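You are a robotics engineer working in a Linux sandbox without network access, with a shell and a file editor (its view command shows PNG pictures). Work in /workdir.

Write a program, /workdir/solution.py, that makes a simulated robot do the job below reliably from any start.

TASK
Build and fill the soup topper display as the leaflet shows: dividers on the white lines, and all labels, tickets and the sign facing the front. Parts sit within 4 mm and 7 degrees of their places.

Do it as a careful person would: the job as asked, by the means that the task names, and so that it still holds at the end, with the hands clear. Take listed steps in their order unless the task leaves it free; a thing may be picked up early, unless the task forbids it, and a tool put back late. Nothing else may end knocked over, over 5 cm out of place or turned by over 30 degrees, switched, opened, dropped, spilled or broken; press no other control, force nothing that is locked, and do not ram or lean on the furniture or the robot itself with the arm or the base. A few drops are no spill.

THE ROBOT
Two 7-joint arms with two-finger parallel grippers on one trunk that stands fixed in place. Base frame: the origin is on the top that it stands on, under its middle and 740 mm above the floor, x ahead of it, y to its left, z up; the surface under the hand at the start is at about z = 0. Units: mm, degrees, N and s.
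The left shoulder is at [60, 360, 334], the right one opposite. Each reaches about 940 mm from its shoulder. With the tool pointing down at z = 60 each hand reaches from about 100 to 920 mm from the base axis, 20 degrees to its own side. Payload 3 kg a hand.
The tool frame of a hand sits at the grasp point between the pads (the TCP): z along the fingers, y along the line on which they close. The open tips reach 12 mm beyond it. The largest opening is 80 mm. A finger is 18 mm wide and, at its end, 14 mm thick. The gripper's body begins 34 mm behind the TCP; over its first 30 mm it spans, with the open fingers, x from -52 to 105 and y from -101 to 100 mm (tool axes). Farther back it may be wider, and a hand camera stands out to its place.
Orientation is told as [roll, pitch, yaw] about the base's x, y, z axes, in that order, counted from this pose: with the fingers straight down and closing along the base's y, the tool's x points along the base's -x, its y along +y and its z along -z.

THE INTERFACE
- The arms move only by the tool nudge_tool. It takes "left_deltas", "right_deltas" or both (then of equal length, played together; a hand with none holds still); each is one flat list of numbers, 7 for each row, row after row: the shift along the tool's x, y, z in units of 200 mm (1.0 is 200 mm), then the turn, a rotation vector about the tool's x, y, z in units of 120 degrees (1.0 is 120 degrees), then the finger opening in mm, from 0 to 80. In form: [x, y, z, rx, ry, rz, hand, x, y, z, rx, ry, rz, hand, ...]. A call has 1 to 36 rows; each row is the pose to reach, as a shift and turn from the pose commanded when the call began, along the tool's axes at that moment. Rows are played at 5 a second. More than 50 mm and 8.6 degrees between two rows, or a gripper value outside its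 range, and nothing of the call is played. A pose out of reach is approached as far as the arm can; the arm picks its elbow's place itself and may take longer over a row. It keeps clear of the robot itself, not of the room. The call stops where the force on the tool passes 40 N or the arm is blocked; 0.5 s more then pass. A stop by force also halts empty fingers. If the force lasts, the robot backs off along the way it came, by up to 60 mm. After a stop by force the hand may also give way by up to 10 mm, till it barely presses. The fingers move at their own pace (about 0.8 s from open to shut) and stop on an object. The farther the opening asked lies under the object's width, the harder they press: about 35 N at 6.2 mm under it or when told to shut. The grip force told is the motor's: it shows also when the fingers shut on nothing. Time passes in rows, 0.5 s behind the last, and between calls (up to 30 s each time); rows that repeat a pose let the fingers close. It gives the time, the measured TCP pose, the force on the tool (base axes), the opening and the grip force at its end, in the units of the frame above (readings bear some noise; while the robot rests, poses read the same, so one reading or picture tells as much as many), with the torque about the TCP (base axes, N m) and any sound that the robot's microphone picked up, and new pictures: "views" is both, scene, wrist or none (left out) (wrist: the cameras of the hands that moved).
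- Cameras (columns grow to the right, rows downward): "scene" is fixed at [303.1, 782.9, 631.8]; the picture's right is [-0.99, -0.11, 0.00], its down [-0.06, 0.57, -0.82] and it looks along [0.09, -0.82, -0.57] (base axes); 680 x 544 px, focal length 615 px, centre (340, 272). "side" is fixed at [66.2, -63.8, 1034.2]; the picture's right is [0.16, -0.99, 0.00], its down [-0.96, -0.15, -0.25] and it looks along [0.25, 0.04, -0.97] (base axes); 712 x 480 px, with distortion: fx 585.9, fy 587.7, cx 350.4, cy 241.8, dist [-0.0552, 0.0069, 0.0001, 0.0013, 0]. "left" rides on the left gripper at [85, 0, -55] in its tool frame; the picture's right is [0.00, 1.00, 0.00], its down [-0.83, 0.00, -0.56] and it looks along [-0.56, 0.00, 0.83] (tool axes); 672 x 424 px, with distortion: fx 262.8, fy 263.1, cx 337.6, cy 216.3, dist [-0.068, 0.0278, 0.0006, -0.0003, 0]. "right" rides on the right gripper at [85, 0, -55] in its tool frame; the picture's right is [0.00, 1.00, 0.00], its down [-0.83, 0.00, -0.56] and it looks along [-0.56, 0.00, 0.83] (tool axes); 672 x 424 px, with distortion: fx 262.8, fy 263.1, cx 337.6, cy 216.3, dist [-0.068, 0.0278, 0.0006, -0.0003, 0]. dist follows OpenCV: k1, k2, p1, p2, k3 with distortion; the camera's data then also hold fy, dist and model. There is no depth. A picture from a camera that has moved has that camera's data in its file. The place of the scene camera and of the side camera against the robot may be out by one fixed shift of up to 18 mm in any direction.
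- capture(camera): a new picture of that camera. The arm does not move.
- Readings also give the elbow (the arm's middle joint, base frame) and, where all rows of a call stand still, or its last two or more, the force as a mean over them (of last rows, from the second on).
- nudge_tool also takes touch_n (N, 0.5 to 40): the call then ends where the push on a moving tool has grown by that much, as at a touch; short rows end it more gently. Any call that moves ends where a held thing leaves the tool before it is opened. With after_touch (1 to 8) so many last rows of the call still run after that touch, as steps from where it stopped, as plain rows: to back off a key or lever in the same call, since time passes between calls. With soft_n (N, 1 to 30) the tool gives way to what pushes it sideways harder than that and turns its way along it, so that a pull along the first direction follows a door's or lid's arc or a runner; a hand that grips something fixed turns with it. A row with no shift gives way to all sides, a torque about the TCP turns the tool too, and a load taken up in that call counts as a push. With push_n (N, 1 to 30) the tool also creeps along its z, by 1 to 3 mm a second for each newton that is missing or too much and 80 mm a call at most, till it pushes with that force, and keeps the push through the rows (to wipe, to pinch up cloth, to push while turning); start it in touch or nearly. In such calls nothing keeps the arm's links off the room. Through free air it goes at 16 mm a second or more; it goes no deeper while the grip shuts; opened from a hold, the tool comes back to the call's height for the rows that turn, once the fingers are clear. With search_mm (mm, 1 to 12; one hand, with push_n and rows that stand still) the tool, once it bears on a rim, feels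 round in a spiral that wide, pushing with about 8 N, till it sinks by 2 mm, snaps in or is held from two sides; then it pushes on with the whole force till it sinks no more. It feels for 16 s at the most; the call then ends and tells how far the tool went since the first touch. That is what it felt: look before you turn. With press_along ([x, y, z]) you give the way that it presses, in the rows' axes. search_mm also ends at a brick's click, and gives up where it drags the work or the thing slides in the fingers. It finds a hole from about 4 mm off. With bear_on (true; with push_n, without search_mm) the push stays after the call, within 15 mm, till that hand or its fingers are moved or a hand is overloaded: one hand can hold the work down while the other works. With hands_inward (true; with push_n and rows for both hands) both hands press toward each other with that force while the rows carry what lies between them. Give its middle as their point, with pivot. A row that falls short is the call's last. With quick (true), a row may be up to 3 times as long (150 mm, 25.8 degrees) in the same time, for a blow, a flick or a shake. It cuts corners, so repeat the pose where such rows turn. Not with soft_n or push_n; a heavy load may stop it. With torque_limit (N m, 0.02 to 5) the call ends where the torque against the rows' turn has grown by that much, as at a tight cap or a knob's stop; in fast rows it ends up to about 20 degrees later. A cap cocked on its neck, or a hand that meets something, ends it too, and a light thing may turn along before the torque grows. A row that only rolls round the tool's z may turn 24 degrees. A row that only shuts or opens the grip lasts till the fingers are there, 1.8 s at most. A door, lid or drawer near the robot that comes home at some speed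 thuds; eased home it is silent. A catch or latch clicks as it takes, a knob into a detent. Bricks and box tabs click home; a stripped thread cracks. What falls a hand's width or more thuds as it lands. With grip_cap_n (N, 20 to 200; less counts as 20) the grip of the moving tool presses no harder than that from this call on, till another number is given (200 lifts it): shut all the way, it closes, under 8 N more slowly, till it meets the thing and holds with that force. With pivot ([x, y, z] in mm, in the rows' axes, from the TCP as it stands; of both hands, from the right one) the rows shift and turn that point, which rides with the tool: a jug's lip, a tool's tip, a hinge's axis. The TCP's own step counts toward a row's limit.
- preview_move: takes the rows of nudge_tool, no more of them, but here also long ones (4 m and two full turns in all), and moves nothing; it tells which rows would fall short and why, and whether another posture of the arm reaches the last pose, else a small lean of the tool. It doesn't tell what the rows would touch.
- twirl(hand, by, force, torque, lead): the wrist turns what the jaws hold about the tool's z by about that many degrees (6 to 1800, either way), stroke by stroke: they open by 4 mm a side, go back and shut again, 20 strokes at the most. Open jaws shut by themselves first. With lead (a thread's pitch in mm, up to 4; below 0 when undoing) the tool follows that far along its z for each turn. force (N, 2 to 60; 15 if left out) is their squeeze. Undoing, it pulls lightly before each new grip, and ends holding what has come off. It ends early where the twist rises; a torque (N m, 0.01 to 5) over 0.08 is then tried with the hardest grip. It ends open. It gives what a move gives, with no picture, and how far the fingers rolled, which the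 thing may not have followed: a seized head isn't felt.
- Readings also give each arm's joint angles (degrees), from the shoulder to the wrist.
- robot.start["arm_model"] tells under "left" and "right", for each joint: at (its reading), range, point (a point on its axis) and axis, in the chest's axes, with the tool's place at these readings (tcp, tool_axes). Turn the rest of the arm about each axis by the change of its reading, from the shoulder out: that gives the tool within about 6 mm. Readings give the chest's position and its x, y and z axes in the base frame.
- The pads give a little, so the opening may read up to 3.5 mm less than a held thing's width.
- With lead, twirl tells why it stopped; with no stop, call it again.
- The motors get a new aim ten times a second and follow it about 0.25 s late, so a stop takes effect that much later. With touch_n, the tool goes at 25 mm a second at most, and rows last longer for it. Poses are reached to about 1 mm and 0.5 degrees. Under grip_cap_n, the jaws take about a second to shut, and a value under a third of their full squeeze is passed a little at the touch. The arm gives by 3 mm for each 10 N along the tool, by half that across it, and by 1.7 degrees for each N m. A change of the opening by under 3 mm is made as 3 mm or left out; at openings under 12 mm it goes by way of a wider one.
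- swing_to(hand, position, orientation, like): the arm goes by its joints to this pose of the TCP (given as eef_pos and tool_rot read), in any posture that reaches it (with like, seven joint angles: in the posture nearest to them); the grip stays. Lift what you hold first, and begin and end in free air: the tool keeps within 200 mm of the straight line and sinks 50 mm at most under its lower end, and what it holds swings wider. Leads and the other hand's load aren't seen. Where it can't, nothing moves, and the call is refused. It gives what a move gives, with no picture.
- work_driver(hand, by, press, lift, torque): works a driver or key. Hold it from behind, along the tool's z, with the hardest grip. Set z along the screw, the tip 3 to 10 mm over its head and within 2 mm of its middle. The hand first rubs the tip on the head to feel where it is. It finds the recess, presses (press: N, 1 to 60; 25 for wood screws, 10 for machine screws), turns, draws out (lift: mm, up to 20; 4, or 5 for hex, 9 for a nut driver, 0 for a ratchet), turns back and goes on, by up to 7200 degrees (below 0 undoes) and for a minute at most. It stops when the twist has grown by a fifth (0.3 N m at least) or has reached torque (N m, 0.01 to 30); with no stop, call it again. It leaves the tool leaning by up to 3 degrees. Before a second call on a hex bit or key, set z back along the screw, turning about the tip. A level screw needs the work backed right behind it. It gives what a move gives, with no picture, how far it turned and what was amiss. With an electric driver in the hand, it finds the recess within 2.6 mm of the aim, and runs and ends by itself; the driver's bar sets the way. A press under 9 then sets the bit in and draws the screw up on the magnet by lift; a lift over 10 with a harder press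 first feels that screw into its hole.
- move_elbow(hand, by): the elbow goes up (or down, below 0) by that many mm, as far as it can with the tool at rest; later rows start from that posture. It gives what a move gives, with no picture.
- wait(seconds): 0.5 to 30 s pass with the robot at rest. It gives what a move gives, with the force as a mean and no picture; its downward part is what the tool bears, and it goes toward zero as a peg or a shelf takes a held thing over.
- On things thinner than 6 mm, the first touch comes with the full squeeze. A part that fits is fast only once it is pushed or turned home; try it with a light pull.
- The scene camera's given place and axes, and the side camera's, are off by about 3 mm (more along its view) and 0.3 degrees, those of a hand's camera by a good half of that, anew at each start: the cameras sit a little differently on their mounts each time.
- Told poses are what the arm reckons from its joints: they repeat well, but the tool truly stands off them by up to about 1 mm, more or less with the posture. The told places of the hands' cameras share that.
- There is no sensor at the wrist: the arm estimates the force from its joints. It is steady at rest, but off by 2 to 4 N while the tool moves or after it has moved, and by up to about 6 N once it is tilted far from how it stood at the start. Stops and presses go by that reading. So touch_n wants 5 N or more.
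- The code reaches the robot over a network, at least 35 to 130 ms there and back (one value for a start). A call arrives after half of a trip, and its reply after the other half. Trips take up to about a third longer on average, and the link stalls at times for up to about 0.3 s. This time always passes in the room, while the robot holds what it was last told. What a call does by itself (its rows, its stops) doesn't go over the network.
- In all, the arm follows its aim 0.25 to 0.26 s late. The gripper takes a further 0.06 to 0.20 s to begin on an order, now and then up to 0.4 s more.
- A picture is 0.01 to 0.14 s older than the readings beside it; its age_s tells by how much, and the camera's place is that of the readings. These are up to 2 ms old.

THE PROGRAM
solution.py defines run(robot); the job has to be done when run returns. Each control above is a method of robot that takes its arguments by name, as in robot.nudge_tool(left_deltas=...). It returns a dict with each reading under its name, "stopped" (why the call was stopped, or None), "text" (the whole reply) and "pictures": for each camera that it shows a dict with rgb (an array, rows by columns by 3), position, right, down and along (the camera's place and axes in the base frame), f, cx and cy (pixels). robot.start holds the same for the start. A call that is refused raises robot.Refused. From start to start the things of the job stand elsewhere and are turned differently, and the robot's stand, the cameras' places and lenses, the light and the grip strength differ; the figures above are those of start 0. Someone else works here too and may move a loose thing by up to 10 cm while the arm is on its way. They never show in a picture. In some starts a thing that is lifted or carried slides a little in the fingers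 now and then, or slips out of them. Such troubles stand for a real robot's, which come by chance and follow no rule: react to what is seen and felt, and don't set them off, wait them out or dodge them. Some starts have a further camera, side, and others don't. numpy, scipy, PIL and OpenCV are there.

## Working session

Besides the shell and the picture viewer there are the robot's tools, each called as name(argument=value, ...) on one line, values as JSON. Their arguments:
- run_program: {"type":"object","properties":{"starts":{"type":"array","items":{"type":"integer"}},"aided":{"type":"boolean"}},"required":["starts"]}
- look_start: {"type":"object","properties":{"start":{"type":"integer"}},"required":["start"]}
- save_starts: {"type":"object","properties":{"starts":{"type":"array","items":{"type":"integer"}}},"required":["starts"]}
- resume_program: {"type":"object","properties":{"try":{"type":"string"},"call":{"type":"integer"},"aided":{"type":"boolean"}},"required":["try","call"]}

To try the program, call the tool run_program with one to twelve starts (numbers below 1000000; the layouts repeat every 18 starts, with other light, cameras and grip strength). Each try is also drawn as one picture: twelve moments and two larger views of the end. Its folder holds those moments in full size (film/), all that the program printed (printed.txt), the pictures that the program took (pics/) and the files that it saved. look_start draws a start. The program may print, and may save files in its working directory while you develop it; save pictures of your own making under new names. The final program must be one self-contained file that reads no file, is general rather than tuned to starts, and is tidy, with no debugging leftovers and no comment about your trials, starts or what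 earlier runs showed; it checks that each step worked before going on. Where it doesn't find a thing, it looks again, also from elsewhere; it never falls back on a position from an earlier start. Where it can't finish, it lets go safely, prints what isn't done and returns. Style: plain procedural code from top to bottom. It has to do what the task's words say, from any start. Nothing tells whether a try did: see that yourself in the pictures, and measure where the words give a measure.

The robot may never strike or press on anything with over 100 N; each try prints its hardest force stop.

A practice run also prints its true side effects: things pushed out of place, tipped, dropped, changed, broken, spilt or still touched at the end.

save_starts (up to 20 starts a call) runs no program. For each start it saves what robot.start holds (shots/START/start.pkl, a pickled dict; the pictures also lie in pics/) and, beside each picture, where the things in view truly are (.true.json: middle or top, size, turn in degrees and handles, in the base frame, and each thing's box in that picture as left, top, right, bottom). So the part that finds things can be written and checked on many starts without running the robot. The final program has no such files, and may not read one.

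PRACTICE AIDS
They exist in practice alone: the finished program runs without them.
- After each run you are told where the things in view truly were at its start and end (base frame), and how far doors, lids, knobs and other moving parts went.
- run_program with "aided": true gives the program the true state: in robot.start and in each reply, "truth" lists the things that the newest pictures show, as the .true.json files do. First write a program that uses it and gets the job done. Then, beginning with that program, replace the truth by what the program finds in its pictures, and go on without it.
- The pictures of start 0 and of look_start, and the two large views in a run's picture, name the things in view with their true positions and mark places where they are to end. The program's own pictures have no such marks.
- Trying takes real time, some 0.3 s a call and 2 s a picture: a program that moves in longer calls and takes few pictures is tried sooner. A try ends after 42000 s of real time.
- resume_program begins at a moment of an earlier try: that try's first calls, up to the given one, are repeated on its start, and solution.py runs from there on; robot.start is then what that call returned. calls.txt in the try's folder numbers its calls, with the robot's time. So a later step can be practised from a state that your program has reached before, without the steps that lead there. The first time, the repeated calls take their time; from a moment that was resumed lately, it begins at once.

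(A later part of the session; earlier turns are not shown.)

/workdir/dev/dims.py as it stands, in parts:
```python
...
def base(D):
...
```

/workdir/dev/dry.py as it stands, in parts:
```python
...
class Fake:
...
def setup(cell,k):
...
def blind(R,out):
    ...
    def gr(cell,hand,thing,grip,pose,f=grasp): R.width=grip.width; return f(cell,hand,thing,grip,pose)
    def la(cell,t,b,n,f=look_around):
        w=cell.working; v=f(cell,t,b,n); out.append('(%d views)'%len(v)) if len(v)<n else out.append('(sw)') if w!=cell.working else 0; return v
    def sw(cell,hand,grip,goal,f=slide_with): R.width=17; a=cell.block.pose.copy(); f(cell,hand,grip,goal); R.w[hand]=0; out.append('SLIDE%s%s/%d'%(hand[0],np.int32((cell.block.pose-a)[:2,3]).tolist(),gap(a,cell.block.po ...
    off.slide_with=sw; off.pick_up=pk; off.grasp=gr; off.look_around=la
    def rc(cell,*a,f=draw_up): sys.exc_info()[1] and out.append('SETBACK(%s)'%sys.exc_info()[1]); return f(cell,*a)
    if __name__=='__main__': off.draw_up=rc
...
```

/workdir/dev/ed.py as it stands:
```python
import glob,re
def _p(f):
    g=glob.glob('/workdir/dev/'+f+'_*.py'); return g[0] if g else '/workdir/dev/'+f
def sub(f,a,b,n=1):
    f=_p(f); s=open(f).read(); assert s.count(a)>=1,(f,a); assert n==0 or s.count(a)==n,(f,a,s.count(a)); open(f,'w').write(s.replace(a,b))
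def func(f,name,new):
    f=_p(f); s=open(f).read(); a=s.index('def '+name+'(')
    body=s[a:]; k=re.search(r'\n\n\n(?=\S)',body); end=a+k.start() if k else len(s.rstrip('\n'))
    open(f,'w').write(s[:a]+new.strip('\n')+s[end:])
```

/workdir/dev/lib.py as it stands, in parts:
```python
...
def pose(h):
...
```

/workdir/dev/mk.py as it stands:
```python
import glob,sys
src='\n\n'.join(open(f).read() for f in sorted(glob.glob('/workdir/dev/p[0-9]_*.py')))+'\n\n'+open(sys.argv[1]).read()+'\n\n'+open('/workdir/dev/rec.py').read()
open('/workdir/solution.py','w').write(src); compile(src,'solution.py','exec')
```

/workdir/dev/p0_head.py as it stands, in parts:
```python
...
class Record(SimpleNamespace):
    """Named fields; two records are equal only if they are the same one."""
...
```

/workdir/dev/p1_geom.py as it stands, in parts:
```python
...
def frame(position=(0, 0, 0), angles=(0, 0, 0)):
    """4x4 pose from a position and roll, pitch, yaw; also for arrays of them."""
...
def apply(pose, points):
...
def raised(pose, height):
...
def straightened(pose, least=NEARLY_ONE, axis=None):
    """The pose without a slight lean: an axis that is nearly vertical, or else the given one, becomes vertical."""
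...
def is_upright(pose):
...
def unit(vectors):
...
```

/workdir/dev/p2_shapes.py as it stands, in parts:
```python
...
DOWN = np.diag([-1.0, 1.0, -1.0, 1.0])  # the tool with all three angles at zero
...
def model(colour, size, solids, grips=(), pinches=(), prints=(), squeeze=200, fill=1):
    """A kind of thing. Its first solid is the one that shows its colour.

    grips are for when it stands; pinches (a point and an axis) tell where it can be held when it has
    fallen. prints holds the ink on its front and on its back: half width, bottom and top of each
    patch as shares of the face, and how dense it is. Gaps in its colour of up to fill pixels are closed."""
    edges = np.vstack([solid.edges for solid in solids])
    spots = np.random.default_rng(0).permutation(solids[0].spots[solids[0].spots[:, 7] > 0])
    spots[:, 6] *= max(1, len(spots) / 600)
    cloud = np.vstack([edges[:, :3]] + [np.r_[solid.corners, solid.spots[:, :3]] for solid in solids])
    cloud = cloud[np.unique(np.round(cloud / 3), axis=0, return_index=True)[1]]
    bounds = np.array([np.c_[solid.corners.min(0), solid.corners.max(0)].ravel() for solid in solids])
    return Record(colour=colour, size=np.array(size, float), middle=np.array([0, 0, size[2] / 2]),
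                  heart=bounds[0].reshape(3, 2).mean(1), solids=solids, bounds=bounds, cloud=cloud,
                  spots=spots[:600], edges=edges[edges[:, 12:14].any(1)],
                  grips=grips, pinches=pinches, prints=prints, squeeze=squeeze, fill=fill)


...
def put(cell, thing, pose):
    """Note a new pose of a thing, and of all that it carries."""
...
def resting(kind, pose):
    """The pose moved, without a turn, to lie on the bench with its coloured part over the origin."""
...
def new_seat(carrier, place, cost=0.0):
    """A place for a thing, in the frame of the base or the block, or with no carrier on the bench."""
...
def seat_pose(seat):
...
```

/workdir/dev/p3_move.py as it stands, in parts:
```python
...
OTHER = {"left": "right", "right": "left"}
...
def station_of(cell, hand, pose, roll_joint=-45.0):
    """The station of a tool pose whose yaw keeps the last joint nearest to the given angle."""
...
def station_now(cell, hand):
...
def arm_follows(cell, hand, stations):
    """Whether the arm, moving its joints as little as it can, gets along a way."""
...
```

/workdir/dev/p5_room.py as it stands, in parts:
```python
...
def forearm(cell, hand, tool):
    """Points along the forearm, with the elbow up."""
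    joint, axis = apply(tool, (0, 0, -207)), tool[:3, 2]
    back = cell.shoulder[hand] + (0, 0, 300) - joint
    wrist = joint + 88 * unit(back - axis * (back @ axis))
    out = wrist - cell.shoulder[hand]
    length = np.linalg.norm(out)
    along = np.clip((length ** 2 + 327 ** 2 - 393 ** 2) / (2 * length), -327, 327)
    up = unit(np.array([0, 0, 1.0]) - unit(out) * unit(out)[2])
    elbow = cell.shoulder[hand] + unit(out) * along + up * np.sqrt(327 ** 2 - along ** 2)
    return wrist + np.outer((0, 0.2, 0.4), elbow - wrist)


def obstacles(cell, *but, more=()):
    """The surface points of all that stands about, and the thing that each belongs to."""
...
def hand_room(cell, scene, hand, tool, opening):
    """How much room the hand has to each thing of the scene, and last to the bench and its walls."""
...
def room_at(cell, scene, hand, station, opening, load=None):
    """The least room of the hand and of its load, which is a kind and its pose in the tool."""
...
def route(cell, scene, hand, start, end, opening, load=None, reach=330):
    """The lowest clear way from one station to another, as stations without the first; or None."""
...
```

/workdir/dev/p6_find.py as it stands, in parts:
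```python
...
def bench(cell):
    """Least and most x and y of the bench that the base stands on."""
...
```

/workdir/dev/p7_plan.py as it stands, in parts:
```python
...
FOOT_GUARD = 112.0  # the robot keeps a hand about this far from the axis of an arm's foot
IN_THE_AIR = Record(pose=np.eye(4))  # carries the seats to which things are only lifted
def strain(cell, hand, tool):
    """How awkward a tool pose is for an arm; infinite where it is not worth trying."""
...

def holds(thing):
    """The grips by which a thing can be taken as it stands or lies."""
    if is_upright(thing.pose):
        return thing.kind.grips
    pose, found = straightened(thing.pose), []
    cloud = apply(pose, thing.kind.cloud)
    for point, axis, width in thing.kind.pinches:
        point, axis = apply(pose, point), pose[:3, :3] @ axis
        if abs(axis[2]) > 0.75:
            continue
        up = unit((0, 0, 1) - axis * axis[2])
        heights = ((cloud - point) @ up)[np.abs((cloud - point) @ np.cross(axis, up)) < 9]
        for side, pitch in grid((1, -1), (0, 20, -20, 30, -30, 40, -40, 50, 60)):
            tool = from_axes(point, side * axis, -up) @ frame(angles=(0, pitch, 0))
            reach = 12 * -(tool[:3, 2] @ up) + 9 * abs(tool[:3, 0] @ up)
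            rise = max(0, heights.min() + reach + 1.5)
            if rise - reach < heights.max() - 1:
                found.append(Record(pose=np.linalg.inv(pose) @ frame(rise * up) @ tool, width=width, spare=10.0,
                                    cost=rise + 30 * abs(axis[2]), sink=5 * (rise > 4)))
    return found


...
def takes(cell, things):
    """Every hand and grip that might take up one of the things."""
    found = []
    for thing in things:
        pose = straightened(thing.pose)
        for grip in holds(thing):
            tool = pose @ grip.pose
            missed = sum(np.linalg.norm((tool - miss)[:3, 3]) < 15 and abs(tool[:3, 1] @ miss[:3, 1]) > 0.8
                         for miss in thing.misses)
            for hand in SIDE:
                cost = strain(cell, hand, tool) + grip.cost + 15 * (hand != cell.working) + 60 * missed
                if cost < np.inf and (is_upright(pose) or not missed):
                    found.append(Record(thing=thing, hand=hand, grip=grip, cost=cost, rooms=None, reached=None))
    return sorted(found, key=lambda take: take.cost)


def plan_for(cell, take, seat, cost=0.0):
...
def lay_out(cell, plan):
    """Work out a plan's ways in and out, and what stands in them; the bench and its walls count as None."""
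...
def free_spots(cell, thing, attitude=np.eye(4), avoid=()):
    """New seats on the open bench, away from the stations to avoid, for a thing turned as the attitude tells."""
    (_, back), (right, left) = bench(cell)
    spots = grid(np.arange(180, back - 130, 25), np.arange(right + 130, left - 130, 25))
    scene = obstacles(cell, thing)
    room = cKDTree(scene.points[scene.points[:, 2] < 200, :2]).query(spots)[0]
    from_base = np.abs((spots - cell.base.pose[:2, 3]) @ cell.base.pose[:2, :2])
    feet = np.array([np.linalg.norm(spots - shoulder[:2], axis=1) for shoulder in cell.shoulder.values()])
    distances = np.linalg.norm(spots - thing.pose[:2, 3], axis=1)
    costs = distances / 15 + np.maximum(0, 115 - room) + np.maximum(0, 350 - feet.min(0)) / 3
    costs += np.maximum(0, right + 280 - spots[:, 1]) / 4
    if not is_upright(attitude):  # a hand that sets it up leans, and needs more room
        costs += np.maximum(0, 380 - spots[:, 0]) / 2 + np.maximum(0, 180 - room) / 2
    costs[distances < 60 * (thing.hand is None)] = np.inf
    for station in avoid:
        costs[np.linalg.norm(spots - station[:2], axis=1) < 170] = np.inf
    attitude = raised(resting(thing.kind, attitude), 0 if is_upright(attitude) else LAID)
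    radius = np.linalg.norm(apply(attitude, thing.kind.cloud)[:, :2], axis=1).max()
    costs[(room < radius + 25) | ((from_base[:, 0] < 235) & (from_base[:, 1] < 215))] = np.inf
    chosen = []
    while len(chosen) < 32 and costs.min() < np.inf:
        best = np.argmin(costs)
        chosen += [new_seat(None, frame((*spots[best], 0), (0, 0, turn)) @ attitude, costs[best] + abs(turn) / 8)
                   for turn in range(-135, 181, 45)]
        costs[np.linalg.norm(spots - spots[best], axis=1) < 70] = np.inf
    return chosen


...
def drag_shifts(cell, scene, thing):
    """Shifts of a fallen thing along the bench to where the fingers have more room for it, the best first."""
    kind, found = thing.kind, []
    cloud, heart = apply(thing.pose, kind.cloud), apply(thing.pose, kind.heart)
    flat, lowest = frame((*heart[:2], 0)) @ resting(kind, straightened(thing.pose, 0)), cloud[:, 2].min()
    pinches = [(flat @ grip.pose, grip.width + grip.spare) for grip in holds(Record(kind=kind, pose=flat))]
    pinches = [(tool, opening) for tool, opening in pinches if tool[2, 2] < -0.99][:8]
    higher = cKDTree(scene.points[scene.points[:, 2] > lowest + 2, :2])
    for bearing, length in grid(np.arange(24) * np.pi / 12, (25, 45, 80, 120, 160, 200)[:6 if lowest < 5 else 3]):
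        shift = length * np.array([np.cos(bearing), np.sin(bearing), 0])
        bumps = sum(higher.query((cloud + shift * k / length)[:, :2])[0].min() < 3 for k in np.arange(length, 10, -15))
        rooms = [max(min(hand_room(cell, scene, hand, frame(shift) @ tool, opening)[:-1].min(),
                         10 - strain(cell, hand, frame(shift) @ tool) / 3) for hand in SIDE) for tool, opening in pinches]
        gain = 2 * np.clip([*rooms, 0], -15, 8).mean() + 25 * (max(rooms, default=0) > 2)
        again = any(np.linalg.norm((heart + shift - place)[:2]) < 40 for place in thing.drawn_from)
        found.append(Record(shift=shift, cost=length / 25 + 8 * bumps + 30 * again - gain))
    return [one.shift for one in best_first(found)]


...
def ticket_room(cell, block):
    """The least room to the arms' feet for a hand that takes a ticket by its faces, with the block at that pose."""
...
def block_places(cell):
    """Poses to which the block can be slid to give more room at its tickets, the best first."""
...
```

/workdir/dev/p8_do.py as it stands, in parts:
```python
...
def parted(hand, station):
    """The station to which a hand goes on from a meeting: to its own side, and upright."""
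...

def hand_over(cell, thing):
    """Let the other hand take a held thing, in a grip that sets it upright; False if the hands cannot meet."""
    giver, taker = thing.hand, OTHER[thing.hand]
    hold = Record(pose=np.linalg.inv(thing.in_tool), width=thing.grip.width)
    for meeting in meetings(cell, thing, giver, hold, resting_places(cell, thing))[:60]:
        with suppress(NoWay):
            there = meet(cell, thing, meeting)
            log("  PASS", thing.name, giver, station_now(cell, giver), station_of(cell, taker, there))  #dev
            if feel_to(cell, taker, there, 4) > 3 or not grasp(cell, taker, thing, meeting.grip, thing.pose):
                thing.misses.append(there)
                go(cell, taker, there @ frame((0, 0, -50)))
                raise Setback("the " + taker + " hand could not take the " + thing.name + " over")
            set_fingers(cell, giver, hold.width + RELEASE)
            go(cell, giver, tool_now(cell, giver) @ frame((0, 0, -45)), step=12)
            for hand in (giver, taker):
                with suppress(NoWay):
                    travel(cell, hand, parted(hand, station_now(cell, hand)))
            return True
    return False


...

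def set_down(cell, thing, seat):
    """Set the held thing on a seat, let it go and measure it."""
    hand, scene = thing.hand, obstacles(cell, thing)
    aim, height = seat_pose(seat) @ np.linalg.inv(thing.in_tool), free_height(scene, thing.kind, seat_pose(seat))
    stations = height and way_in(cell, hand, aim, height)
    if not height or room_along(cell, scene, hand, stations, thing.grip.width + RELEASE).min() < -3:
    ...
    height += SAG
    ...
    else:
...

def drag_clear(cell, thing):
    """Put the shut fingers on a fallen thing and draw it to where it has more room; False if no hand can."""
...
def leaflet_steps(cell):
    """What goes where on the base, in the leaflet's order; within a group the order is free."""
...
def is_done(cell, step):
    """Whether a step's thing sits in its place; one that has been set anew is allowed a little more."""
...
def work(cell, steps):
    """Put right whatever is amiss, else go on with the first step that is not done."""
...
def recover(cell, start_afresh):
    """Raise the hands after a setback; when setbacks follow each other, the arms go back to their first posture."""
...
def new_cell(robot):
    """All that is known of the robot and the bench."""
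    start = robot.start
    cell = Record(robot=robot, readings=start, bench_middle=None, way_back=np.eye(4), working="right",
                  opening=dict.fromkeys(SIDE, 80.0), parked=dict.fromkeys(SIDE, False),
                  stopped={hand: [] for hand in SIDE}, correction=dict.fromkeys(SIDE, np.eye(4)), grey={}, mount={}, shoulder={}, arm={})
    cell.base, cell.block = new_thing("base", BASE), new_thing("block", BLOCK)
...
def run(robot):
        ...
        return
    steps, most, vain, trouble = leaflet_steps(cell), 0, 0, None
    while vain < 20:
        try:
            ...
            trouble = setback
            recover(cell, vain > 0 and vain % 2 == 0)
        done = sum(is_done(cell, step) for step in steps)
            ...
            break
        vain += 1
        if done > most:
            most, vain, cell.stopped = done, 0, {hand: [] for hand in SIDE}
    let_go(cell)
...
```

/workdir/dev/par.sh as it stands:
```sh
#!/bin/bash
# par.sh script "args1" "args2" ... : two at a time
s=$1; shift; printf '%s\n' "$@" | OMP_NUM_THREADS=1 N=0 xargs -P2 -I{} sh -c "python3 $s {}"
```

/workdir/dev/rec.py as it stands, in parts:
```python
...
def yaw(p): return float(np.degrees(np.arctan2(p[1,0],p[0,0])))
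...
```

View /workdir/view/a.png

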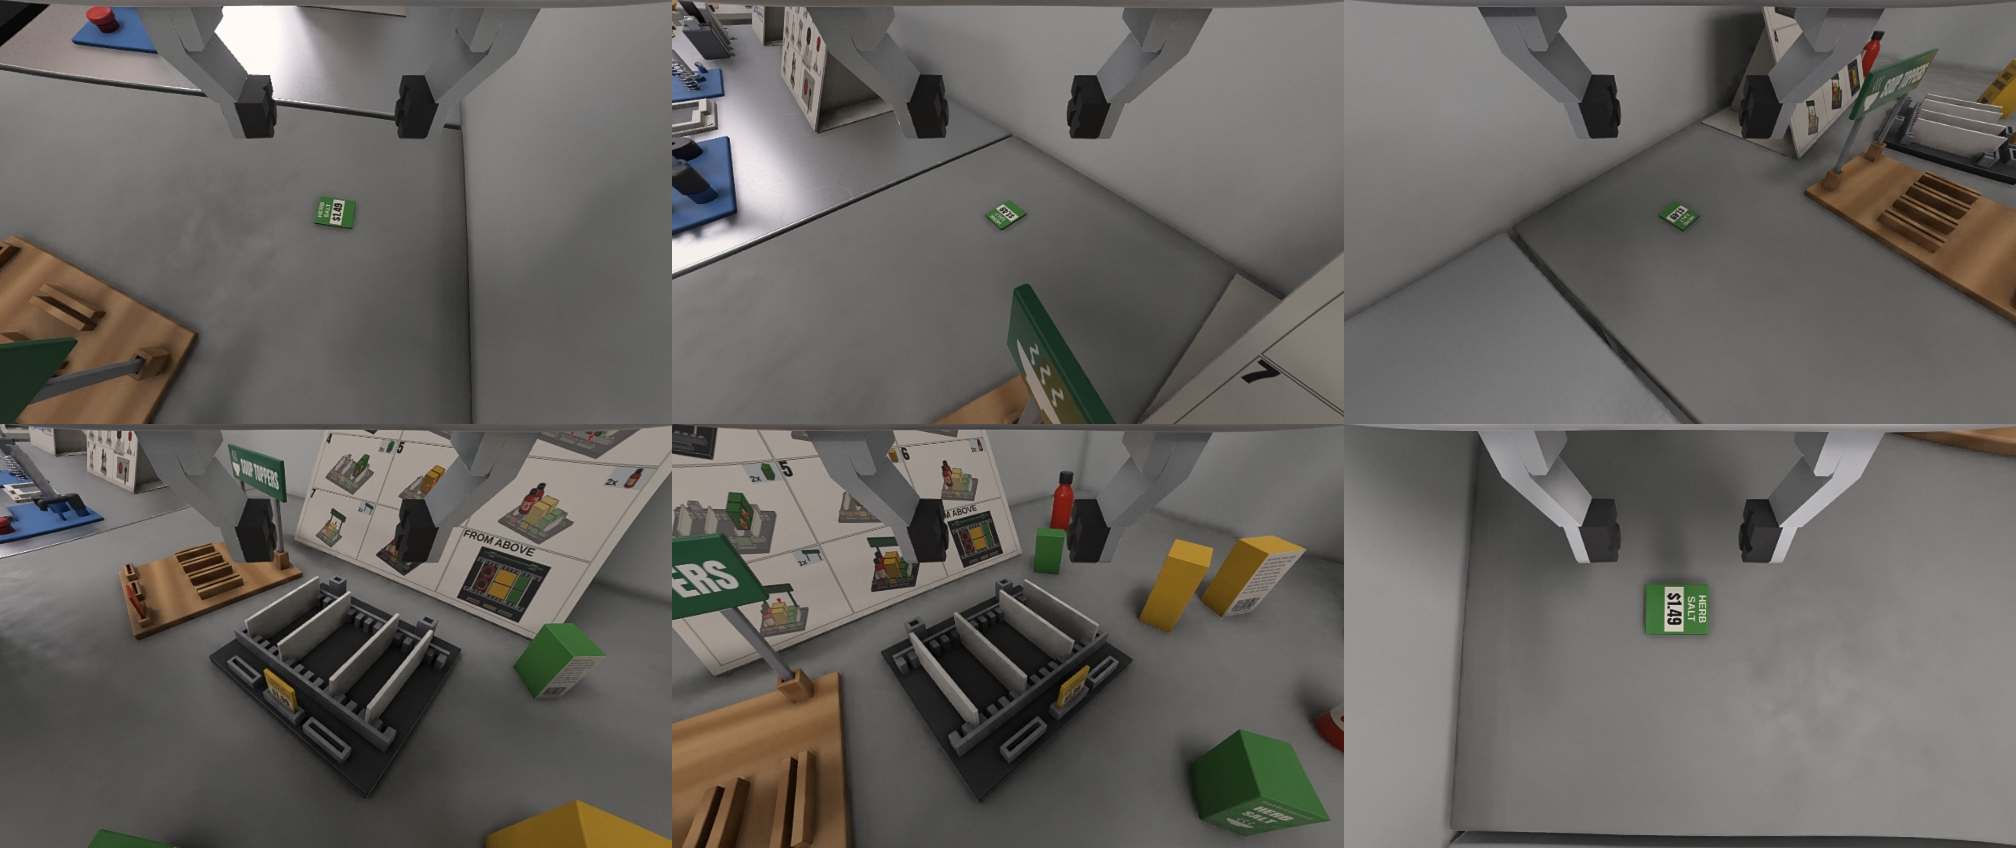

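```bash
cd /workdir/dev && python3 - <<'E'
from ed import *
sub('p2','np.unique(np.round(cloud / 3), axis=0','np.unique(cloud // 3, axis=0')
sub('p5','''    """Points along the forearm, with the elbow up."""''','''    """Points along the forearm, with the elbow up; at the wrist it bulges to one side."""''')
sub('p5','''    return wrist + np.outer((0, 0.2, 0.4), elbow - wrist)''','''    bulge = np.cross(unit(wrist - joint), axis)
    return wrist + np.outer((0, 0.2, 0.4, 0, 0.2), elbow - wrist) + np.outer((0, 0, 0, 70, 45), bulge)''')
E
cat > fall.py <<'E'
# dry recovery benchmark: fall.py KIND first last [v]
from dry import *
off.VERB='v' in sys.argv
kind=sys.argv[1]; import copy
ORIG={n:getattr(off,n) for n in('pick_up','grasp','look_around','slide_with','feel_to','hand_over','drag_clear','set_down')}
def find(cell):
    for t in cell.things:
        if t.pose is None:
            p=t.last_pose; s=straightened(p,0) if not is_upright(p) else p
            if is_upright(p):
                t.on,t.place=next(((q.carrier,q.place) for q in [new_seat(cell.base,np.linalg.inv(cell.base.pose)@p),new_seat(cell.block,np.linalg.inv(cell.block.pose)@p)] if p[2,3]>5 and np.all(np.abs(q.place[:2,3])<q.carrier.kind.size[:2]/2)),(None,None))
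            else: s=frame((*apply(p,t.kind.heart)[:2],0))@resting(t.kind,s)
            t.pose=t.last_pose=s
for seed in range(int(sys.argv[2]),int(sys.argv[3])):
    g=np.random.default_rng([seed,len(kind)]); k=seed%18; R=Fake(k); out=[]; t0=time.time()
    for n,f in ORIG.items(): setattr(off,n,f)
    off.pick_up=globals()['pick_up']=ORIG['pick_up']
    blind(R,out); off.find_lost=find; off.inspect=lambda c:None
    def ho(cell,t,f=ORIG['hand_over']): r=f(cell,t); out.append('PASS' if r else 'NOPASS'); return r
    def dc(cell,t,f=ORIG['drag_clear']): r=f(cell,t); out.append('DRAG%s'%np.int32(apply(t.last_pose,t.kind.heart)[:2]).tolist() if r else 'NODRAG'); return r
    def sd(cell,t,s,f=ORIG['set_down']):
        f(cell,t,s)
        if s.carrier is None: out.append('@%s%s'%(np.int32(seat_pose(s)[:2,3]).tolist(),'' if is_upright(s.place) else 'flat'))
    off.hand_over=ho; off.drag_clear=dc; off.set_down=sd
    cell=new_cell(R); V=off.VERB; sys.stdout,so=open('/dev/null','w'),sys.stdout; setup(cell,k); sys.stdout=so
    steps=leaflet_steps(cell); idx=[i for i,s in enumerate(steps) if kind in s.name]; i=idx[g.integers(len(idx))]
    for s in steps[:i]:
        t=next(t for t in cell.things if t.name==s.name and t.on is not cell.base); t.on,t.place=cell.base,s.seats[0].place; put(cell,t,seat_pose(s.seats[0]))
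    step=steps[i]; t=next(t for t in cell.things if t.name==step.name and t.on is not cell.base); a,b=t.pose[:2,3],seat_pose(step.seats[0])[:2,3]; t.on=t.place=None
    if step.group=='tickets' and ticket_room(cell,cell.block.pose)<FOOT_GUARD and block_places(cell):
        new=block_places(cell)[0]; cell.way_back=np.linalg.inv(new)@cell.block.pose; put(cell,cell.block,new)
    scene=obstacles(cell,t)
    while True:
        xy=a+(b-a)*g.random()+g.normal(size=2)*(60 if seed%3 else 140)
        att=[(0,90,0),(0,-90,0)] if kind in('ticket','sign') else [(90,0,0),(-90,0,0)] if kind=='divider' else [(0,90,0),(0,-90,0),(90,0,0),(-90,0,0)]
        p=frame((*xy,0),(0,0,g.uniform(0,360)))@resting(t.kind,frame(angles=att[g.integers(len(att))]))
        c=apply(p,t.kind.cloud)
        if xy[0]>90 and c[:,0].max()<bench(cell)[0][1]-20 and abs(xy[1])<540 and cKDTree(scene.points[:,:2]).query(c[:,:2])[0].min()>5: break
    put(cell,t,p); res='FAIL'
    for n in range(10):
        try: off.work(cell,steps)
        except Setback as e: out.append('SETBACK(%s)'%e); off.recover(cell,n>0 and n%2==0)
        if is_done(cell,step): res='ok%d'%(n+1); break
    print(res,kind,seed,t.name[:3],np.int32(xy).tolist(),' '.join(out)[:330],'%ds'%(time.time()-t0),flush=True)
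E
timeout 560 ./par.sh fall.py "ticket 0 12" "ticket 12 24"
```

```text
ok2 ticket 0 gre [402, -228] Lgre>lift/20e PASS Rgre/0 4s
ok2 ticket 12 yel [143, 97] Ryel>lift/20e PASS Lyel/0 4s
ok2 ticket 13 red [187, 4] Rred>lift/40 PASS Rred/0 2s
ok2 ticket 1 red [269, 95] Rred>lift/20e PASS Rred/0 4s
ok2 ticket 14 yel [208, 145] Ryel>lift/30e PASS Ryel/0 3s
ok2 ticket 2 yel [155, 120] Ryel>lift/20e PASS Lyel/0 3s
ok4 ticket 15 gre [114, 40] DRAG[138, 34] Lgre>lift/20e PASS Lcro>aside/20 @[430, 363] Rgre/10 9s
ok4 ticket 3 gre [256, 46] NODRAG Lcro>aside/0 @[405, 438] Lgre>lift/20e PASS SLIDEr[29, -15]/11 Rgre/0 8s
ok2 ticket 16 gre [282, 84] Lgre>lift/30 PASS Rgre/10 2s
ok3 ticket 4 gre [285, 110] Rgre>lift/40 PASS SLIDEr[10, -15]/11 Rgre/0 4s
ok1 ticket 17 red [212, 173] Rred>lift/20e PASS 4s
ok2 ticket 5 yel [139, 98] Ryel>lift/20e PASS Lyel/0 4s
ok2 ticket 18 yel [200, 89] Ryel>lift/30e PASS Ryel/0 4s
ok2 ticket 6 red [189, 37] Lred>lift/20e PASS Rred/0 4s
ok2 ticket 19 red [146, -34] Rred>lift/-20e PASS Rred/0 3s
ok2 ticket 7 red [250, 283] Rred>lift/20e PASS Rred/0 3s
ok2 ticket 20 gre [241, 68] Rgre>lift/20e PASS Lgre/0 3s
ok2 ticket 8 yel [238, 135] Ryel>lift/20e PASS Ryel/0 6s
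ok2 ticket 9 yel [157, 164] Ryel>lift/20e PASS Lyel/0 3s
ok5 ticket 21 gre [180, -25] DRAG[180, -145] Lgre>lift/20e PASS Lcro>aside/0 SETBACK(there is no clear way for the left hand) @[180, -37] Rgre/0 10s
ok5 ticket 10 red [190, -4] Rred>lift/-20e NOPASS SETBACK(the red ticket cannot be set down) NOPASS SETBACK(the red ticket cannot be set down) NOPASS SETBACK(the red ticket cannot be set down) PASS Rred/0 11s
ok4 ticket 22 red [283, 119] DRAG[163, 119] Rred>lift/20e PASS @[480, 438] Lchi>aside/0 @[180, -12] Lred/0 10s
ok2 ticket 11 gre [169, 181] Rgre>lift/30e PASS Lgre/0 1s
ok2 ticket 23 red [240, 52] Rred>lift/30 PASS Rred/0 3s
```

```bash
cd /workdir/dev && timeout 570 ./par.sh fall.py "ticket 24 90" "ticket 90 156" > /tmp/f_ticket.txt; cut -c1-4 /tmp/f_ticket.txt | sort | uniq -c; grep "FAIL\|SETBACK\|NOPASS\|flat\|^ok[6-9]\|^ok10" /tmp/f_ticket.txt | sed 's/SETBACK(there is no clear way for the /NOWAY(/g; s/SETBACK(the [a-z ]* cannot be set down)/NOSET/g'
```

```text
      1    (
      2 FAIL
     12 ok1 
     75 ok2 
     23 ok3 
     14 ok4 
      2 ok5 
      2 ok6 
      1 ok7 
      1 ok9 
ok3 ticket 32 red [235, 174] Rred>lift/30 NOPASS NOSET PASS @[455, 463] Lred/0 4s
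ok4 ticket 98 red [278, -26] Lred>aside/0 @[608, 443]flat Lred>lift/20e PASS SLIDEr[0, 0]/11 Rred/0 7s
FAIL ticket 33 gre [97, -28] NODRAG Lcro>aside/20 @[430, 363] DRAG[76, -41] NODRAG SETBACK(the fallen green ticket cannot be taken up) NODRAG SETBACK(the fallen green ticket cannot be taken up) NODRAG SETBACK(the fallen green ticket cannot be taken up) NODRAG SETBACK(the fallen green ticket cannot be taken up) NODRAG SETBACK(the fallen green ticket cannot b 29s
ok3 ticket 105 yel [100, 32] Ryel>aside/20 @[387, 356]flat Lyel>lift/-20e PASS Ryel/0 8s
ok9 ticket 111 gre [303, -107] DRAG[328, -107] DRAG[353, -107] Rher>aside/10 @[655, -212] Rchi>aside/0 @[530, -212] Rcro>aside/0 @[180, -37] DRAG[341, -150] Lgre>lift/20e PASS SLIDEr[30, -15]/11 Rgre/0 33s
ok3 ticket 115 red [269, 0] Rred>aside/30e @[665, -354]flat Rred>lift/20e PASS Rred/0 5s
FAIL ticket 51 gre [331, 153] NODRAG SETBACK(the fallen green ticket cannot be taken up) NODRAG SETBACK(the fallen green ticket cannot be taken up) NODRAG SETBACK(the fallen green ticket cannot be taken up) NODRAG SETBACK(the fallen green ticket cannot be taken up) NODRAG SETBACK(the fallen green ticket cannot be taken up) NODRAG SETBACK(the fallen green tic 32s
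ok6 ticket 123 gre [200, 317] DRAG[183, 299] DRAG[161, 287] Rgre>aside/0e @[363, 349]flat Lgre>lift/20e PASS Lcro>aside/20 @[430, 363] Rgre/10 16s
ok3 ticket 126 yel [198, 393] Lyel>aside/40 @[457, 482]flat Lyel>lift/20e PASS Ryel/0 5s
ok6 ticket 129 gre [251, 70] DRAG[273, 83] DRAG[251, 70] Lher>aside/10 @[405, 438] Lcro>aside/0 @[555, 463] Rgre>lift/20e PASS Rgre/-20 21s
ok7 ticket 69 gre [333, 225] Lgre>lift/-20e NOPASS @[525, 413]flat Lgre>lift/-20e NOPASS @[525, 413]flat Lgre>aside/0 @[475, 413]flat Lgre>lift/30 NOPASS @[405, 433]flat Lgre>lift/20e PASS Lcro>aside/20 @[430, 363] Rgre/10 23s
ok3 ticket 76 yel [291, -46] Ryel>aside/0e @[667, -246]flat Ryel>lift/-20e PASS Ryel/-10 5s
ok4 ticket 139 red [295, 138] Lred>aside/0e @[611, 431]flat Lred>aside/0 @[561, 481]flat Lred>lift/30e PASS Rred/0 5s
ok4 ticket 141 red [114, -21] NODRAG Lcro>aside/20 @[505, -362] Rred>aside/0 @[372, 319]flat Lred>lift/20e PASS Rred/0 10s
ok5 ticket 87 red [144, -74] DRAG[144, 45] DRAG[137, 21] Lred>aside/0 @[407, 393]flat Lred>lift/20e PASS Rred/0 19s
ok3 ticket 88 yel [244, 152] Lyel>aside/20e @[650, 432]flat Lyel>lift/20e PASS Ryel/0 6s
ok3 ticket 154 gre [245, -128] Lgre>aside/20 @[595, 399]flat Lgre/50e Lgre/-10 3s
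```

```bash
cd /workdir/dev && cat >> fall.py <<'E'
    if 'dbg' in sys.argv: exec(open('/tmp/dbg.py').read())
E
cat > /tmp/dbg.py <<'E'
print([(o.name,np.int32(o.pose[:3,3]).tolist(),int(yaw(o.pose))) for o in cell.things if np.linalg.norm(o.pose[:2,3]-t.pose[:2,3])<260])
scene=obstacles(cell,t)
for take in takes(cell,[t])[:14]:
    plan=plan_for(cell,take,new_seat(IN_THE_AIR,raised(straightened(t.pose),150))); lay_out(cell,plan)
    print(take.hand,take.grip.width,np.round(station_of(cell,take.hand,straightened(t.pose)@take.grip.pose)),round(take.cost),[b and b.name for b in plan.blockers],round(plan.room,1))
h=apply(t.pose,t.kind.heart)
for pitch in (0,20,-20,35):
  print(pitch,[ (lambda r:(round(r.min()),[*[o.name[:4] for o in scene.things],'-'][r.argmin()]))(hand_room(cell,scene,'left',frame((*h[:2],3+abs(pitch)/6),(0,pitch,turn))@DOWN@frame((0,0,-12)),0)) for turn in range(0,360,30)])
E
sed -i 's/for n in range(10):/for n in range(0 if "dbg" in sys.argv else 10):/' fall.py; python3 fall.py ticket 51 52 dbg
```

```text
FAIL ticket 51 gre [331, 153]  0s
[('base', [268, -42, 0], 0), ('block', [187, 167, 0], 2), ('leaflet', [510, 25, 0], -7), ('divider', [268, 30, 12], 0), ('divider', [268, -18, 12], 0), ('divider', [268, -78, 12], 0), ('sign', [284, 170, 10], 2), ('red ticket', [91, 100, 10], 2), ('green ticket', [319, 169, 1], 127), ('yellow ticket', [189, -48, 12], 0)]
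right 32 [338. 146.  14.   0.   0. 127.] 12 ['sign'] -28.3
right 32 [327. 160.  14.   0.   0. 127.] 12 ['block', 'sign'] -27.8
right 40 [332. 154.  14.   0.   0. 217.] 12 ['block', 'sign'] -27.8
right 40 [332. 154.  14.   0.   0.  37.] 12 ['block', 'sign'] -27.8
left 32 [338. 146.  14.   0.   0. -53.] 27 ['sign'] -28.3
left 40 [ 332.  154.   14.    0.    0. -143.] 27 ['block', 'sign'] -27.8
left 40 [332. 154.  14.   0.   0.  37.] 27 ['block', 'sign'] -27.8
left 32 [327. 160.  14.   0.   0. -53.] 28 ['block', 'sign'] -27.8
right 32 [338. 146.  16.   0.  20. 127.] 28 ['sign'] -28.5
right 32 [327. 160.  16.   0.  20. 127.] 28 ['block', 'sign'] -28.4
right 40 [332. 154.  16.   0.  20. 217.] 28 ['sign'] -28.4
right 40 [332. 154.  16.   0.  20.  37.] 28 ['block', 'sign'] -22.7
right 32 [338. 146.  14.   0.   0. -53.] 31 ['sign'] -28.3
right 32 [327. 160.  14.   0.   0. -53.] 32 ['block', 'sign'] -27.8
0 [(-18, 'sign'), (-25, 'sign'), (-25, 'sign'), (-25, 'sign'), (-26, 'sign'), (-25, 'sign'), (-10, 'sign'), (-25, 'sign'), (-25, 'sign'), (-25, 'sign'), (-26, 'sign'), (-25, 'sign')]
20 [(-18, 'sign'), (-22, 'sign'), (-28, 'sign'), (-27, 'sign'), (-27, 'sign'), (-27, 'sign'), (-28, 'sign'), (-27, 'sign'), (-27, 'sign'), (-28, 'sign'), (-25, 'sign'), (-23, 'sign')]
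-20 [(-28, 'sign'), (-27, 'sign'), (-27, 'sign'), (-28, 'sign'), (-25, 'sign'), (-8, 'leaf'), (-10, 'leaf'), (-9, 'sign'), (-28, 'sign'), (-27, 'sign'), (-27, 'sign'), (-27, 'sign')]
35 [(-14, 'sign'), (-13, 'sign'), (-26, 'sign'), (-27, 'sign'), (-29, 'sign'), (-27, 'sign'), (-28, 'sign'), (-28, 'sign'), (-28, 'sign'), (-27, 'sign'), (-12, 'sign'), (-12, 'sign')]
```

```bash
cd /workdir/dev && cat > /tmp/dbg.py <<'E'
def meet2(cell,thing,meeting,f=off.meet):
    giver, taker, grip = thing.hand, OTHER[thing.hand], meeting.grip
    back, there = [station_of(cell, taker, meeting.pose @ grip.pose @ frame((0, 0, -short))) for short in (50, 0)]
    scene = obstacles(cell, thing); way = route(cell, scene, taker, station_now(cell, taker), back, 80)
    why='route' if not way else 'room' if room_at(cell, scene, taker, there, 80)<=10 else 'come' if not arm_follows(cell,taker,[*way,there]) else 'part' if not arm_follows(cell,taker,[*way,there,parted(taker,there)]) else 'later'
    try: r=f(cell,thing,meeting); print('  ok',round(meeting.cost),np.int32(there)); return r
    except NoWay as e: WHY.append(why if why!='later' else str(e)[-10:]); print('  no',round(meeting.cost),np.int32(there),np.int32(station_of(cell,giver,meeting.pose@np.linalg.inv(thing.in_tool))),WHY[-1]) if len(WHY)%8==1 else 0; raise
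off.meet=meet2; WHY=[]
try: off.work(cell,steps)
except Setback as e: print(e)
import collections; print(out,collections.Counter(WHY))
E
for s in 69 32 10; do python3 fall.py ticket $s $((s+1)) dbg; done
```

```text
FAIL ticket 69 gre [333, 225]  0s
  no 198 [395  -7 230   0 -37  60] [404   7 209   0  62  59] part
  no 233 [480  -8 230   0 -37  89] [479   8 209   0  62  90] room
  no 268 [487  -4 230   0 -38 149] [ 472    4  209    0   62 -209] route
['Lgre>lift/-20e', 'NOPASS', '@[525, 413]flat'] Counter({' left hand': 7, 'route': 6, 'part': 5, 'room': 2})
FAIL ticket 32 red [235, 174]  0s
  no 308 [397   9 222 -35 -43 -43] [402  -9 217 -53  -8 173] come
  no 310 [393   7 222 -35 -43 -13] [406  -7 217 -53  -8 203] come
  no 320 [390   2 222 -35 -43  16] [409  -2 217 -53  -8 233] come
  no 337 [478   9 223 -41 -44 -38] [481  -9 216 -56 -13 171] right hand
  no 340 [473   7 223 -41 -44  -8] [486  -7 216 -56 -13 201] come
the red ticket cannot be set down
['Rred>lift/30', 'NOPASS'] Counter({'right hand': 22, 'come': 12, 'route': 4, 'part': 2})
FAIL ticket 10 red [190, -4]  0s
  no 175 [408  10 219 -53  -8 -66] [391 -10 220 -35 -43  76] right hand
  no 185 [402  13 219 -53  -8 -36] [397 -13 220 -35 -43 106] right hand
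  no 196 [401  13 218 -51 -10 -38] [398 -13 221 -41 -36 115] right hand
  no 205 [469   8 219 -53  -8  23] [490  -8 220 -35 -43 166] right hand
  no 214 [466   2 219 -53  -8  53] [493  -2 220 -35 -43 196] come
the red ticket cannot be set down
['Rred>lift/-20e', 'NOPASS'] Counter({'right hand': 27, 'come': 6, 'route': 4, 'part': 3})
```

```bash
cd /workdir/dev && python3 - <<'E'
from ed import *
sub('p7','''                cost = strain(cell, hand, tool) + grip.cost + 15 * (hand != cell.working) + 60 * missed
''','''                cost = strain(cell, hand, tool) + grip.cost + 15 * (hand != cell.working) + 60 * missed + whim(cell)
''')
sub('p7','''def holds(thing):''','''def whim(cell):
    """A random cost that grows while the job makes no headway, so that other ways get their turn."""
    return 25 * max(0, cell.vain - 3) * cell.chance.random()


def holds(thing):''')
sub('p7','''costs[best] + abs(turn) / 8)
''','''costs[best] + abs(turn) / 8 + whim(cell))
''')
sub('p7','''        found.append(Record(shift=shift, cost=length / 25 + 8 * bumps + 30 * again - gain))''','''        x, y, _ = heart + shift
        astray = max(0, 170 - x, x - back + 130, right + 130 - y, y - left + 130)
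        found.append(Record(shift=shift, cost=length / 25 + 8 * bumps + 30 * again + astray / 3 - gain))''')
sub('p7','''    kind, found = thing.kind, []
    cloud, heart = apply(thing.pose, kind.cloud), apply(thing.pose, kind.heart)
''','''    kind, found, ((_, back), (right, left)) = thing.kind, [], bench(cell)
    cloud, heart = apply(thing.pose, kind.cloud), apply(thing.pose, kind.heart)
''')
sub('p8','''way_back=np.eye(4), working="right",
''','''way_back=np.eye(4), working="right",
                  vain=0, chance=np.random.default_rng(0),
''')
sub('p8','''    steps, most, vain, trouble = leaflet_steps(cell), 0, 0, None
    while vain < 20:''','''    steps, most, trouble = leaflet_steps(cell), 0, None
    while cell.vain < 20:''')
sub('p8','recover(cell, vain > 0 and vain % 2 == 0)','recover(cell, cell.vain > 0 and cell.vain % 2 == 0)')
sub('p8','''        vain += 1
        if done > most:
            most, vain, cell.stopped''','''        cell.vain += 1
        if done > most:
            most, cell.vain, cell.stopped''')
E
sed -i 's/        try: off.work(cell,steps)/        cell.vain=n\n        try: off.work(cell,steps)/; s/"dbg" in sys.argv else 10/"dbg" in sys.argv else 14/' fall.py
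cat > fsum.sh <<'E'
cut -d' ' -f1 $1 | sort | uniq -c | tr '\n' ' '; echo; grep "FAIL\|SETBACK\|NOPASS\|^ok[6-9]\|^ok1[0-9]\|Error" $1 | sed 's/SETBACK(there is no clear way for the /NOWAY(/g; s/SETBACK(the [a-z ]* cannot be set down)/NOSET/g; s/NODRAG SETBACK(the fallen [a-z ]* cannot be taken up)/STUCK/g' | cut -c1-230
E
chmod +x fsum.sh; timeout 575 ./par.sh fall.py "divider 0 36" "divider 36 72" > /tmp/f_div.txt 2>&1; ./fsum.sh /tmp/f_div.txt
```

```text
     16 ok1       1 ok12      38 ok2      13 ok3       4 ok4 
ok12 divider 70 div [546, 163] DRAG[546, 118] DRAG[546, 93] DRAG[546, 48] DRAG[546, 3] DRAG[521, 3] DRAG[509, -18] DRAG[533, -24] DRAG[539, -48] Rher>aside/0 @[180, 38] DRAG[470, -88] Ldiv>lift/0 PASS Rdiv/0 49s
```

```bash
cd /workdir/dev && timeout 575 ./par.sh fall.py "sign 0 18" "sign 18 36" > /tmp/f_sign.txt 2>&1; ./fsum.sh /tmp/f_sign.txt
```

```text
     36 ok2 
```

```bash
cd /workdir/dev && timeout 575 ./par.sh fall.py "herb 0 24" "crouton 0 24" "bottle 0 24"  "herb 24 36" "crouton 24 36" "bottle 24 36" > /tmp/f_prod.txt 2>&1; ./fsum.sh /tmp/f_prod.txt
```

```text
      4        1 ok11      76 ok2      18 ok3       7 ok4       2 ok5       2 ok6       2 ok7 
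ok6 herb 7 her [215, -222] Rcro>aside/0 @[180, -12] Lher>aside/40 NOWAY(left hand) NOPASS NOSET NOPASS @[474, 463]flat Lher>aside/-30 @[405, 463] Lher/0 5s
ok7 herb 14 her [332, -76] Rchi>aside/0 @[580, -237] Rdiv>aside/0 Rdiv>aside/0 Rher>lift/0 PASS @[530, 413] Rdiv/0 Rdiv/10 Lher/0 9s
ok6 herb 24 her [663, -343] Rcro>aside/0 @[480, -287] Rcro>aside/0 @[405, -437] DRAG[607, -400] Rher>lift/0 PASS @[530, 363] Rchi>aside/0 @[505, -312] Lher/10 10s
ok7 herb 35 her [457, -144] Lher>aside/0 @[555, 238] Lcro>aside/0 @[180, -62] Rdiv>aside/0 Rher>lift/0 PASS @[555, 388] Rdiv/0 Lher/0 Lher/0 13s
ok11 bottle 24 chi [199, -505] STUCK STUCK STUCK STUCK STUCK NODRAG SETBACK(the fallen chili bot 120s
ok3 bottle 33 chi [142, -187] Lchi>aside/-30 NOWAY(left hand) @[480, -312] Lchi/0 2s
```

```bash
cd /workdir/dev && cat dall.sh && timeout 575 ./dall.sh 2>&1 | sort -n | cut -c1-260
```

```text
#!/bin/bash
cd /workdir/dev; export OMP_NUM_THREADS=1
python3 dry.py 0 1 2 3 4 5 6 7 8 > /tmp/da.txt 2>&1 & python3 dry.py 9 10 11 12 13 14 15 16 17 > /tmp/db.txt 2>&1; wait
cat /tmp/da.txt /tmp/db.txt | grep -v "no truth" | sed 's/there is no clear way for the/noway/g; s#/0\b##g' | cut -c1-300
   (out of reach left [202 -96 182] (14, [124, 6, -49, 137, -8, 44, 119]) )
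0 Rdiv Rdiv Rdiv Ldiv Ryel Rgre Rred Rher Rher Lcro Lcro Lchi Rchi Rsig 6s
1 Rdiv/10 Rdiv Rdiv Ldiv/10 SLIDEl[20, 0] Ryel Rgre/10 Rred Rher Rcro>aside Rher/10 Rcro Rcro Rchi Rchi/10 Rsig 9s
2 Rdiv Rdiv Rcro>aside Rdiv Rdiv SLIDEr[20, -15] Ryel Rgre Rred Rher Lher Lcro Lcro Rchi Rchi/30 Lsig 8s
3 Rdiv/10 Rdiv Rdiv Rdiv SLIDEr[90, 0]/12 Lcro>aside Ryel Rgre Rred SLIDEr[-90, 0]/12 Rher Rher/30 Rcro Rcro Rchi Rchi Rsig 7s
4 Rdiv/10 Rdiv Rdiv Rdiv SLIDEr[60, 0]/11 Ryel/-10 Rgre Rchi>aside Rred SLIDEr[-60, 0]/11 Rher Rher Rcro Lcro Lchi Lchi Lsig 9s
5 Rdiv Rdiv Rdiv Rdiv Ryel Rgre/20 Rred Lher Lchi>aside Lher Lcro Rcro/10 Rchi Lchi/10 Lsig 7s
6 Rdiv Rdiv Rdiv/10 Rdiv/10 Ryel Rgre Rred Rher Rchi>aside Rher/30 Rcro Lcro/10 Rchi Rchi/20 Rsig 13s
7 Rdiv Rdiv Rdiv Rdiv Ryel Rcro>aside Rgre/10 Rred Rher Lher Lcro Lcro Lchi Lchi/20 Lsig 7s
8 Rdiv/20 Rdiv Rdiv Rdiv SLIDEr[40, 0] Ryel Rgre/10 Rred SLIDEr[-40, 0] Rher Rher Rcro Lcro Lchi Lchi Lsig 8s
9 Rdiv Rdiv Rdiv Ldiv/10 Ryel Rgre Rred Rher Rher Rcro Rcro Rchi Lchi Lsig 6s
10 Rdiv Rdiv Rdiv Rdiv SLIDEr[20, -14]/12 Ryel Rgre/10 Rred Rher Rher/20 Rcro Rcro/20 Rchi Lchi/10 Lsig 7s
11 Rdiv Rdiv Rdiv Rcro>aside Rdiv SLIDEr[30, -30]/11 Ryel Rgre/10 Rred SLIDEr[-30, 30]/11 Rher Lher Lcro Rcro Rchi Rchi/10 Rsig 8s
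12 Rdiv/10 Rdiv Rdiv Rdiv Ryel Rgre Rred Rher Rher Rcro Lcro Rchi Rchi/10 Rsig 7s
13 Rdiv Rdiv Rdiv Rdiv SLIDEr[40, -30]/11 Ryel/10 Rgre/10 Rred SLIDEr[-40, 30]/11 Lher Lher Lcro Rcro Lchi Lchi/10 Lsig 6s
14 Rdiv/10 Rdiv Rdiv Rdiv SLIDEr[109, 0] Ryel/-10 Rgre Rred SLIDEr[-109, 0] Rher Rchi>aside Lher Lcro Rcro Rchi Lchi Lsig 9s
15 Rdiv/10 Rdiv Rdiv Rdiv/10 SLIDEr[100, 15]/11 Ryel/10 Lcro>aside/30 Rgre/10 Rred SLIDEr[-100, -15]/11 Rher Lher Lcro Lcro SETBACK(noway left hand) SETBACK(noway left hand) SETBACK(noway left hand) SETBACK(noway left hand) Lchi Lchi Rsig 23s
16 Rdiv Rdiv Rdiv Rdiv Ryel Rgre/10 Rred Lher Lher Lcro Rcro Rchi Lchi Lsig 6s
17 Rdiv/10 Rdiv Rdiv Rdiv SLIDEr[60, -30] Rchi>aside Ryel Rgre/10 Rred SLIDEr[-59, 30] Rher Lher Lcro Rcro/20 Rchi Rchi/10 Rsig 8s
```

```bash
cd /workdir/dev && python3 dry.py 15 v 2>&1 | grep -n "" | awk '/STEP chili/ && !s {s=NR} {a[NR]=$0} END {for(i=s-8;i<s+32;i++) print a[i]}' | sed 's/-0\.0\b/0/g; s/\.0\b//g; s/, /,/g; s/  */ /g' | cut -c1-170
```

```text
202: preview: 8 fall short [(0,[88,4,-12,136,-14,44,119])]
203: preview: 8 fall short [(0,[88,4,-12,136,-14,44,119])]
204: arm cannot follow left [212.7,-131,182.1] [130,16,-55,130,4,45,112] 242.3
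205: arm cannot follow left [225.2,-35.8,205.7] [161,7,-91,142,-3,41,112] 275.1
206: arm cannot follow left [252.7,-56.9,205.7] [164,12,-95,144,2,41,106] 293.6
207: arm cannot follow left [242.3,-39,208.4] [164,75,-79,142,104,62,24] 243.9
208: arm cannot follow left [258.9,-53.6,208.4] [164,20,-98,162,0,33,99] 331.8
209:SETBACK there is no clear way for the left hand
210:STEP chili bottle [21.5,48] 0 
211: try chili bottle left [346,-243,105,0,0,-89] [289.5,6,117,0,0,-60] width 24.6 cost 14.4 room 5.1
212: preview: 19 fall short [(0,[88,4,-12,136,-14,44,119])]
213: preview: 19 fall short [(0,[88,4,-12,136,-14,44,119])]
214: arm cannot follow left [212.7,-131,182.1] [130,16,-55,130,4,45,112] 242.3
215: preview: 11 fall short [(0,[88,4,-12,136,-14,44,119])]
216: preview: 11 fall short [(0,[88,4,-12,136,-14,44,119])]
217: arm cannot follow left [212.7,-131,182.1] [130,16,-55,130,4,45,112] 242.3
218: try chili bottle left [346,-243,105,0,10,-89] [289.5,6,117,0,10,-60] width 24.6 cost 26.5 room 6.7
219: preview: 19 fall short [(0,[88,4,-12,136,-14,44,119])]
220: preview: 19 fall short [(0,[88,4,-12,136,-14,44,119])]
221: arm cannot follow left [212.7,-131,182.1] [130,16,-55,130,4,45,112] 242.3
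222: preview: 11 fall short [(0,[88,4,-12,136,-14,44,119])]
223: preview: 11 fall short [(0,[88,4,-12,136,-14,44,119])]
224: arm cannot follow left [212.7,-131,182.1] [130,16,-55,130,4,45,112] 242.3
225: try chili bottle left [346,-243,105,0,0,-109] [289.5,6,117,0,0,-80] width 24.6 cost 28.1 room 4
226: preview: 19 fall short [(0,[88,4,-12,136,-14,44,119])]
227: preview: 19 fall short [(0,[88,4,-12,136,-14,44,119])]
228: arm cannot follow left [212.7,-131,182.1] [130,16,-55,130,4,45,112] 242.3
229: preview: 11 fall short [(0,[88,4,-12,136,-14,44,119])]
230: preview: 11 fall short [(0,[88,4,-12,136,-14,44,119])]
231: arm cannot follow left [212.7,-131,182.1] [130,16,-55,130,4,45,112] 242.3
232: try chili bottle left [346,-243,105,0,0,31] [289.5,6,117,0,0,60] width 24.6 cost 35.2 room 6.2
233: arm cannot follow left [302.1,-49.3,229] [164,11,-114,139,7,53,97] 358.2
234: arm cannot follow left [302.1,-49.3,229] [164,11,-114,139,7,53,97] 358.2
235: arm cannot follow left [212.7,-131,182.1] [130,16,-55,130,4,45,112] 242.3
236: preview: 8 fall short [(0,[88,4,-12,136,-14,44,119])]
237: preview: 8 fall short [(0,[88,4,-12,136,-14,44,119])]
238: arm cannot follow left [212.7,-131,182.1] [130,16,-55,130,4,45,112] 242.3
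239: try chili bottle left [346,-243,105,0,10,-109] [289.5,6,117,0,10,-80] width 24.6 cost 38.1 room 14.7
240: preview: 22 fall short [(0,[88,4,-12,136,-14,44,119])]
241: preview: 22 fall short [(0,[88,4,-12,136,-14,44,119])]
```

```bash
cd /workdir && python3 dev/mk.py dev/exp_drop.py && cat dev/p[0-9]_*.py > dev/old/v028.py
```

```text
(no output)
```

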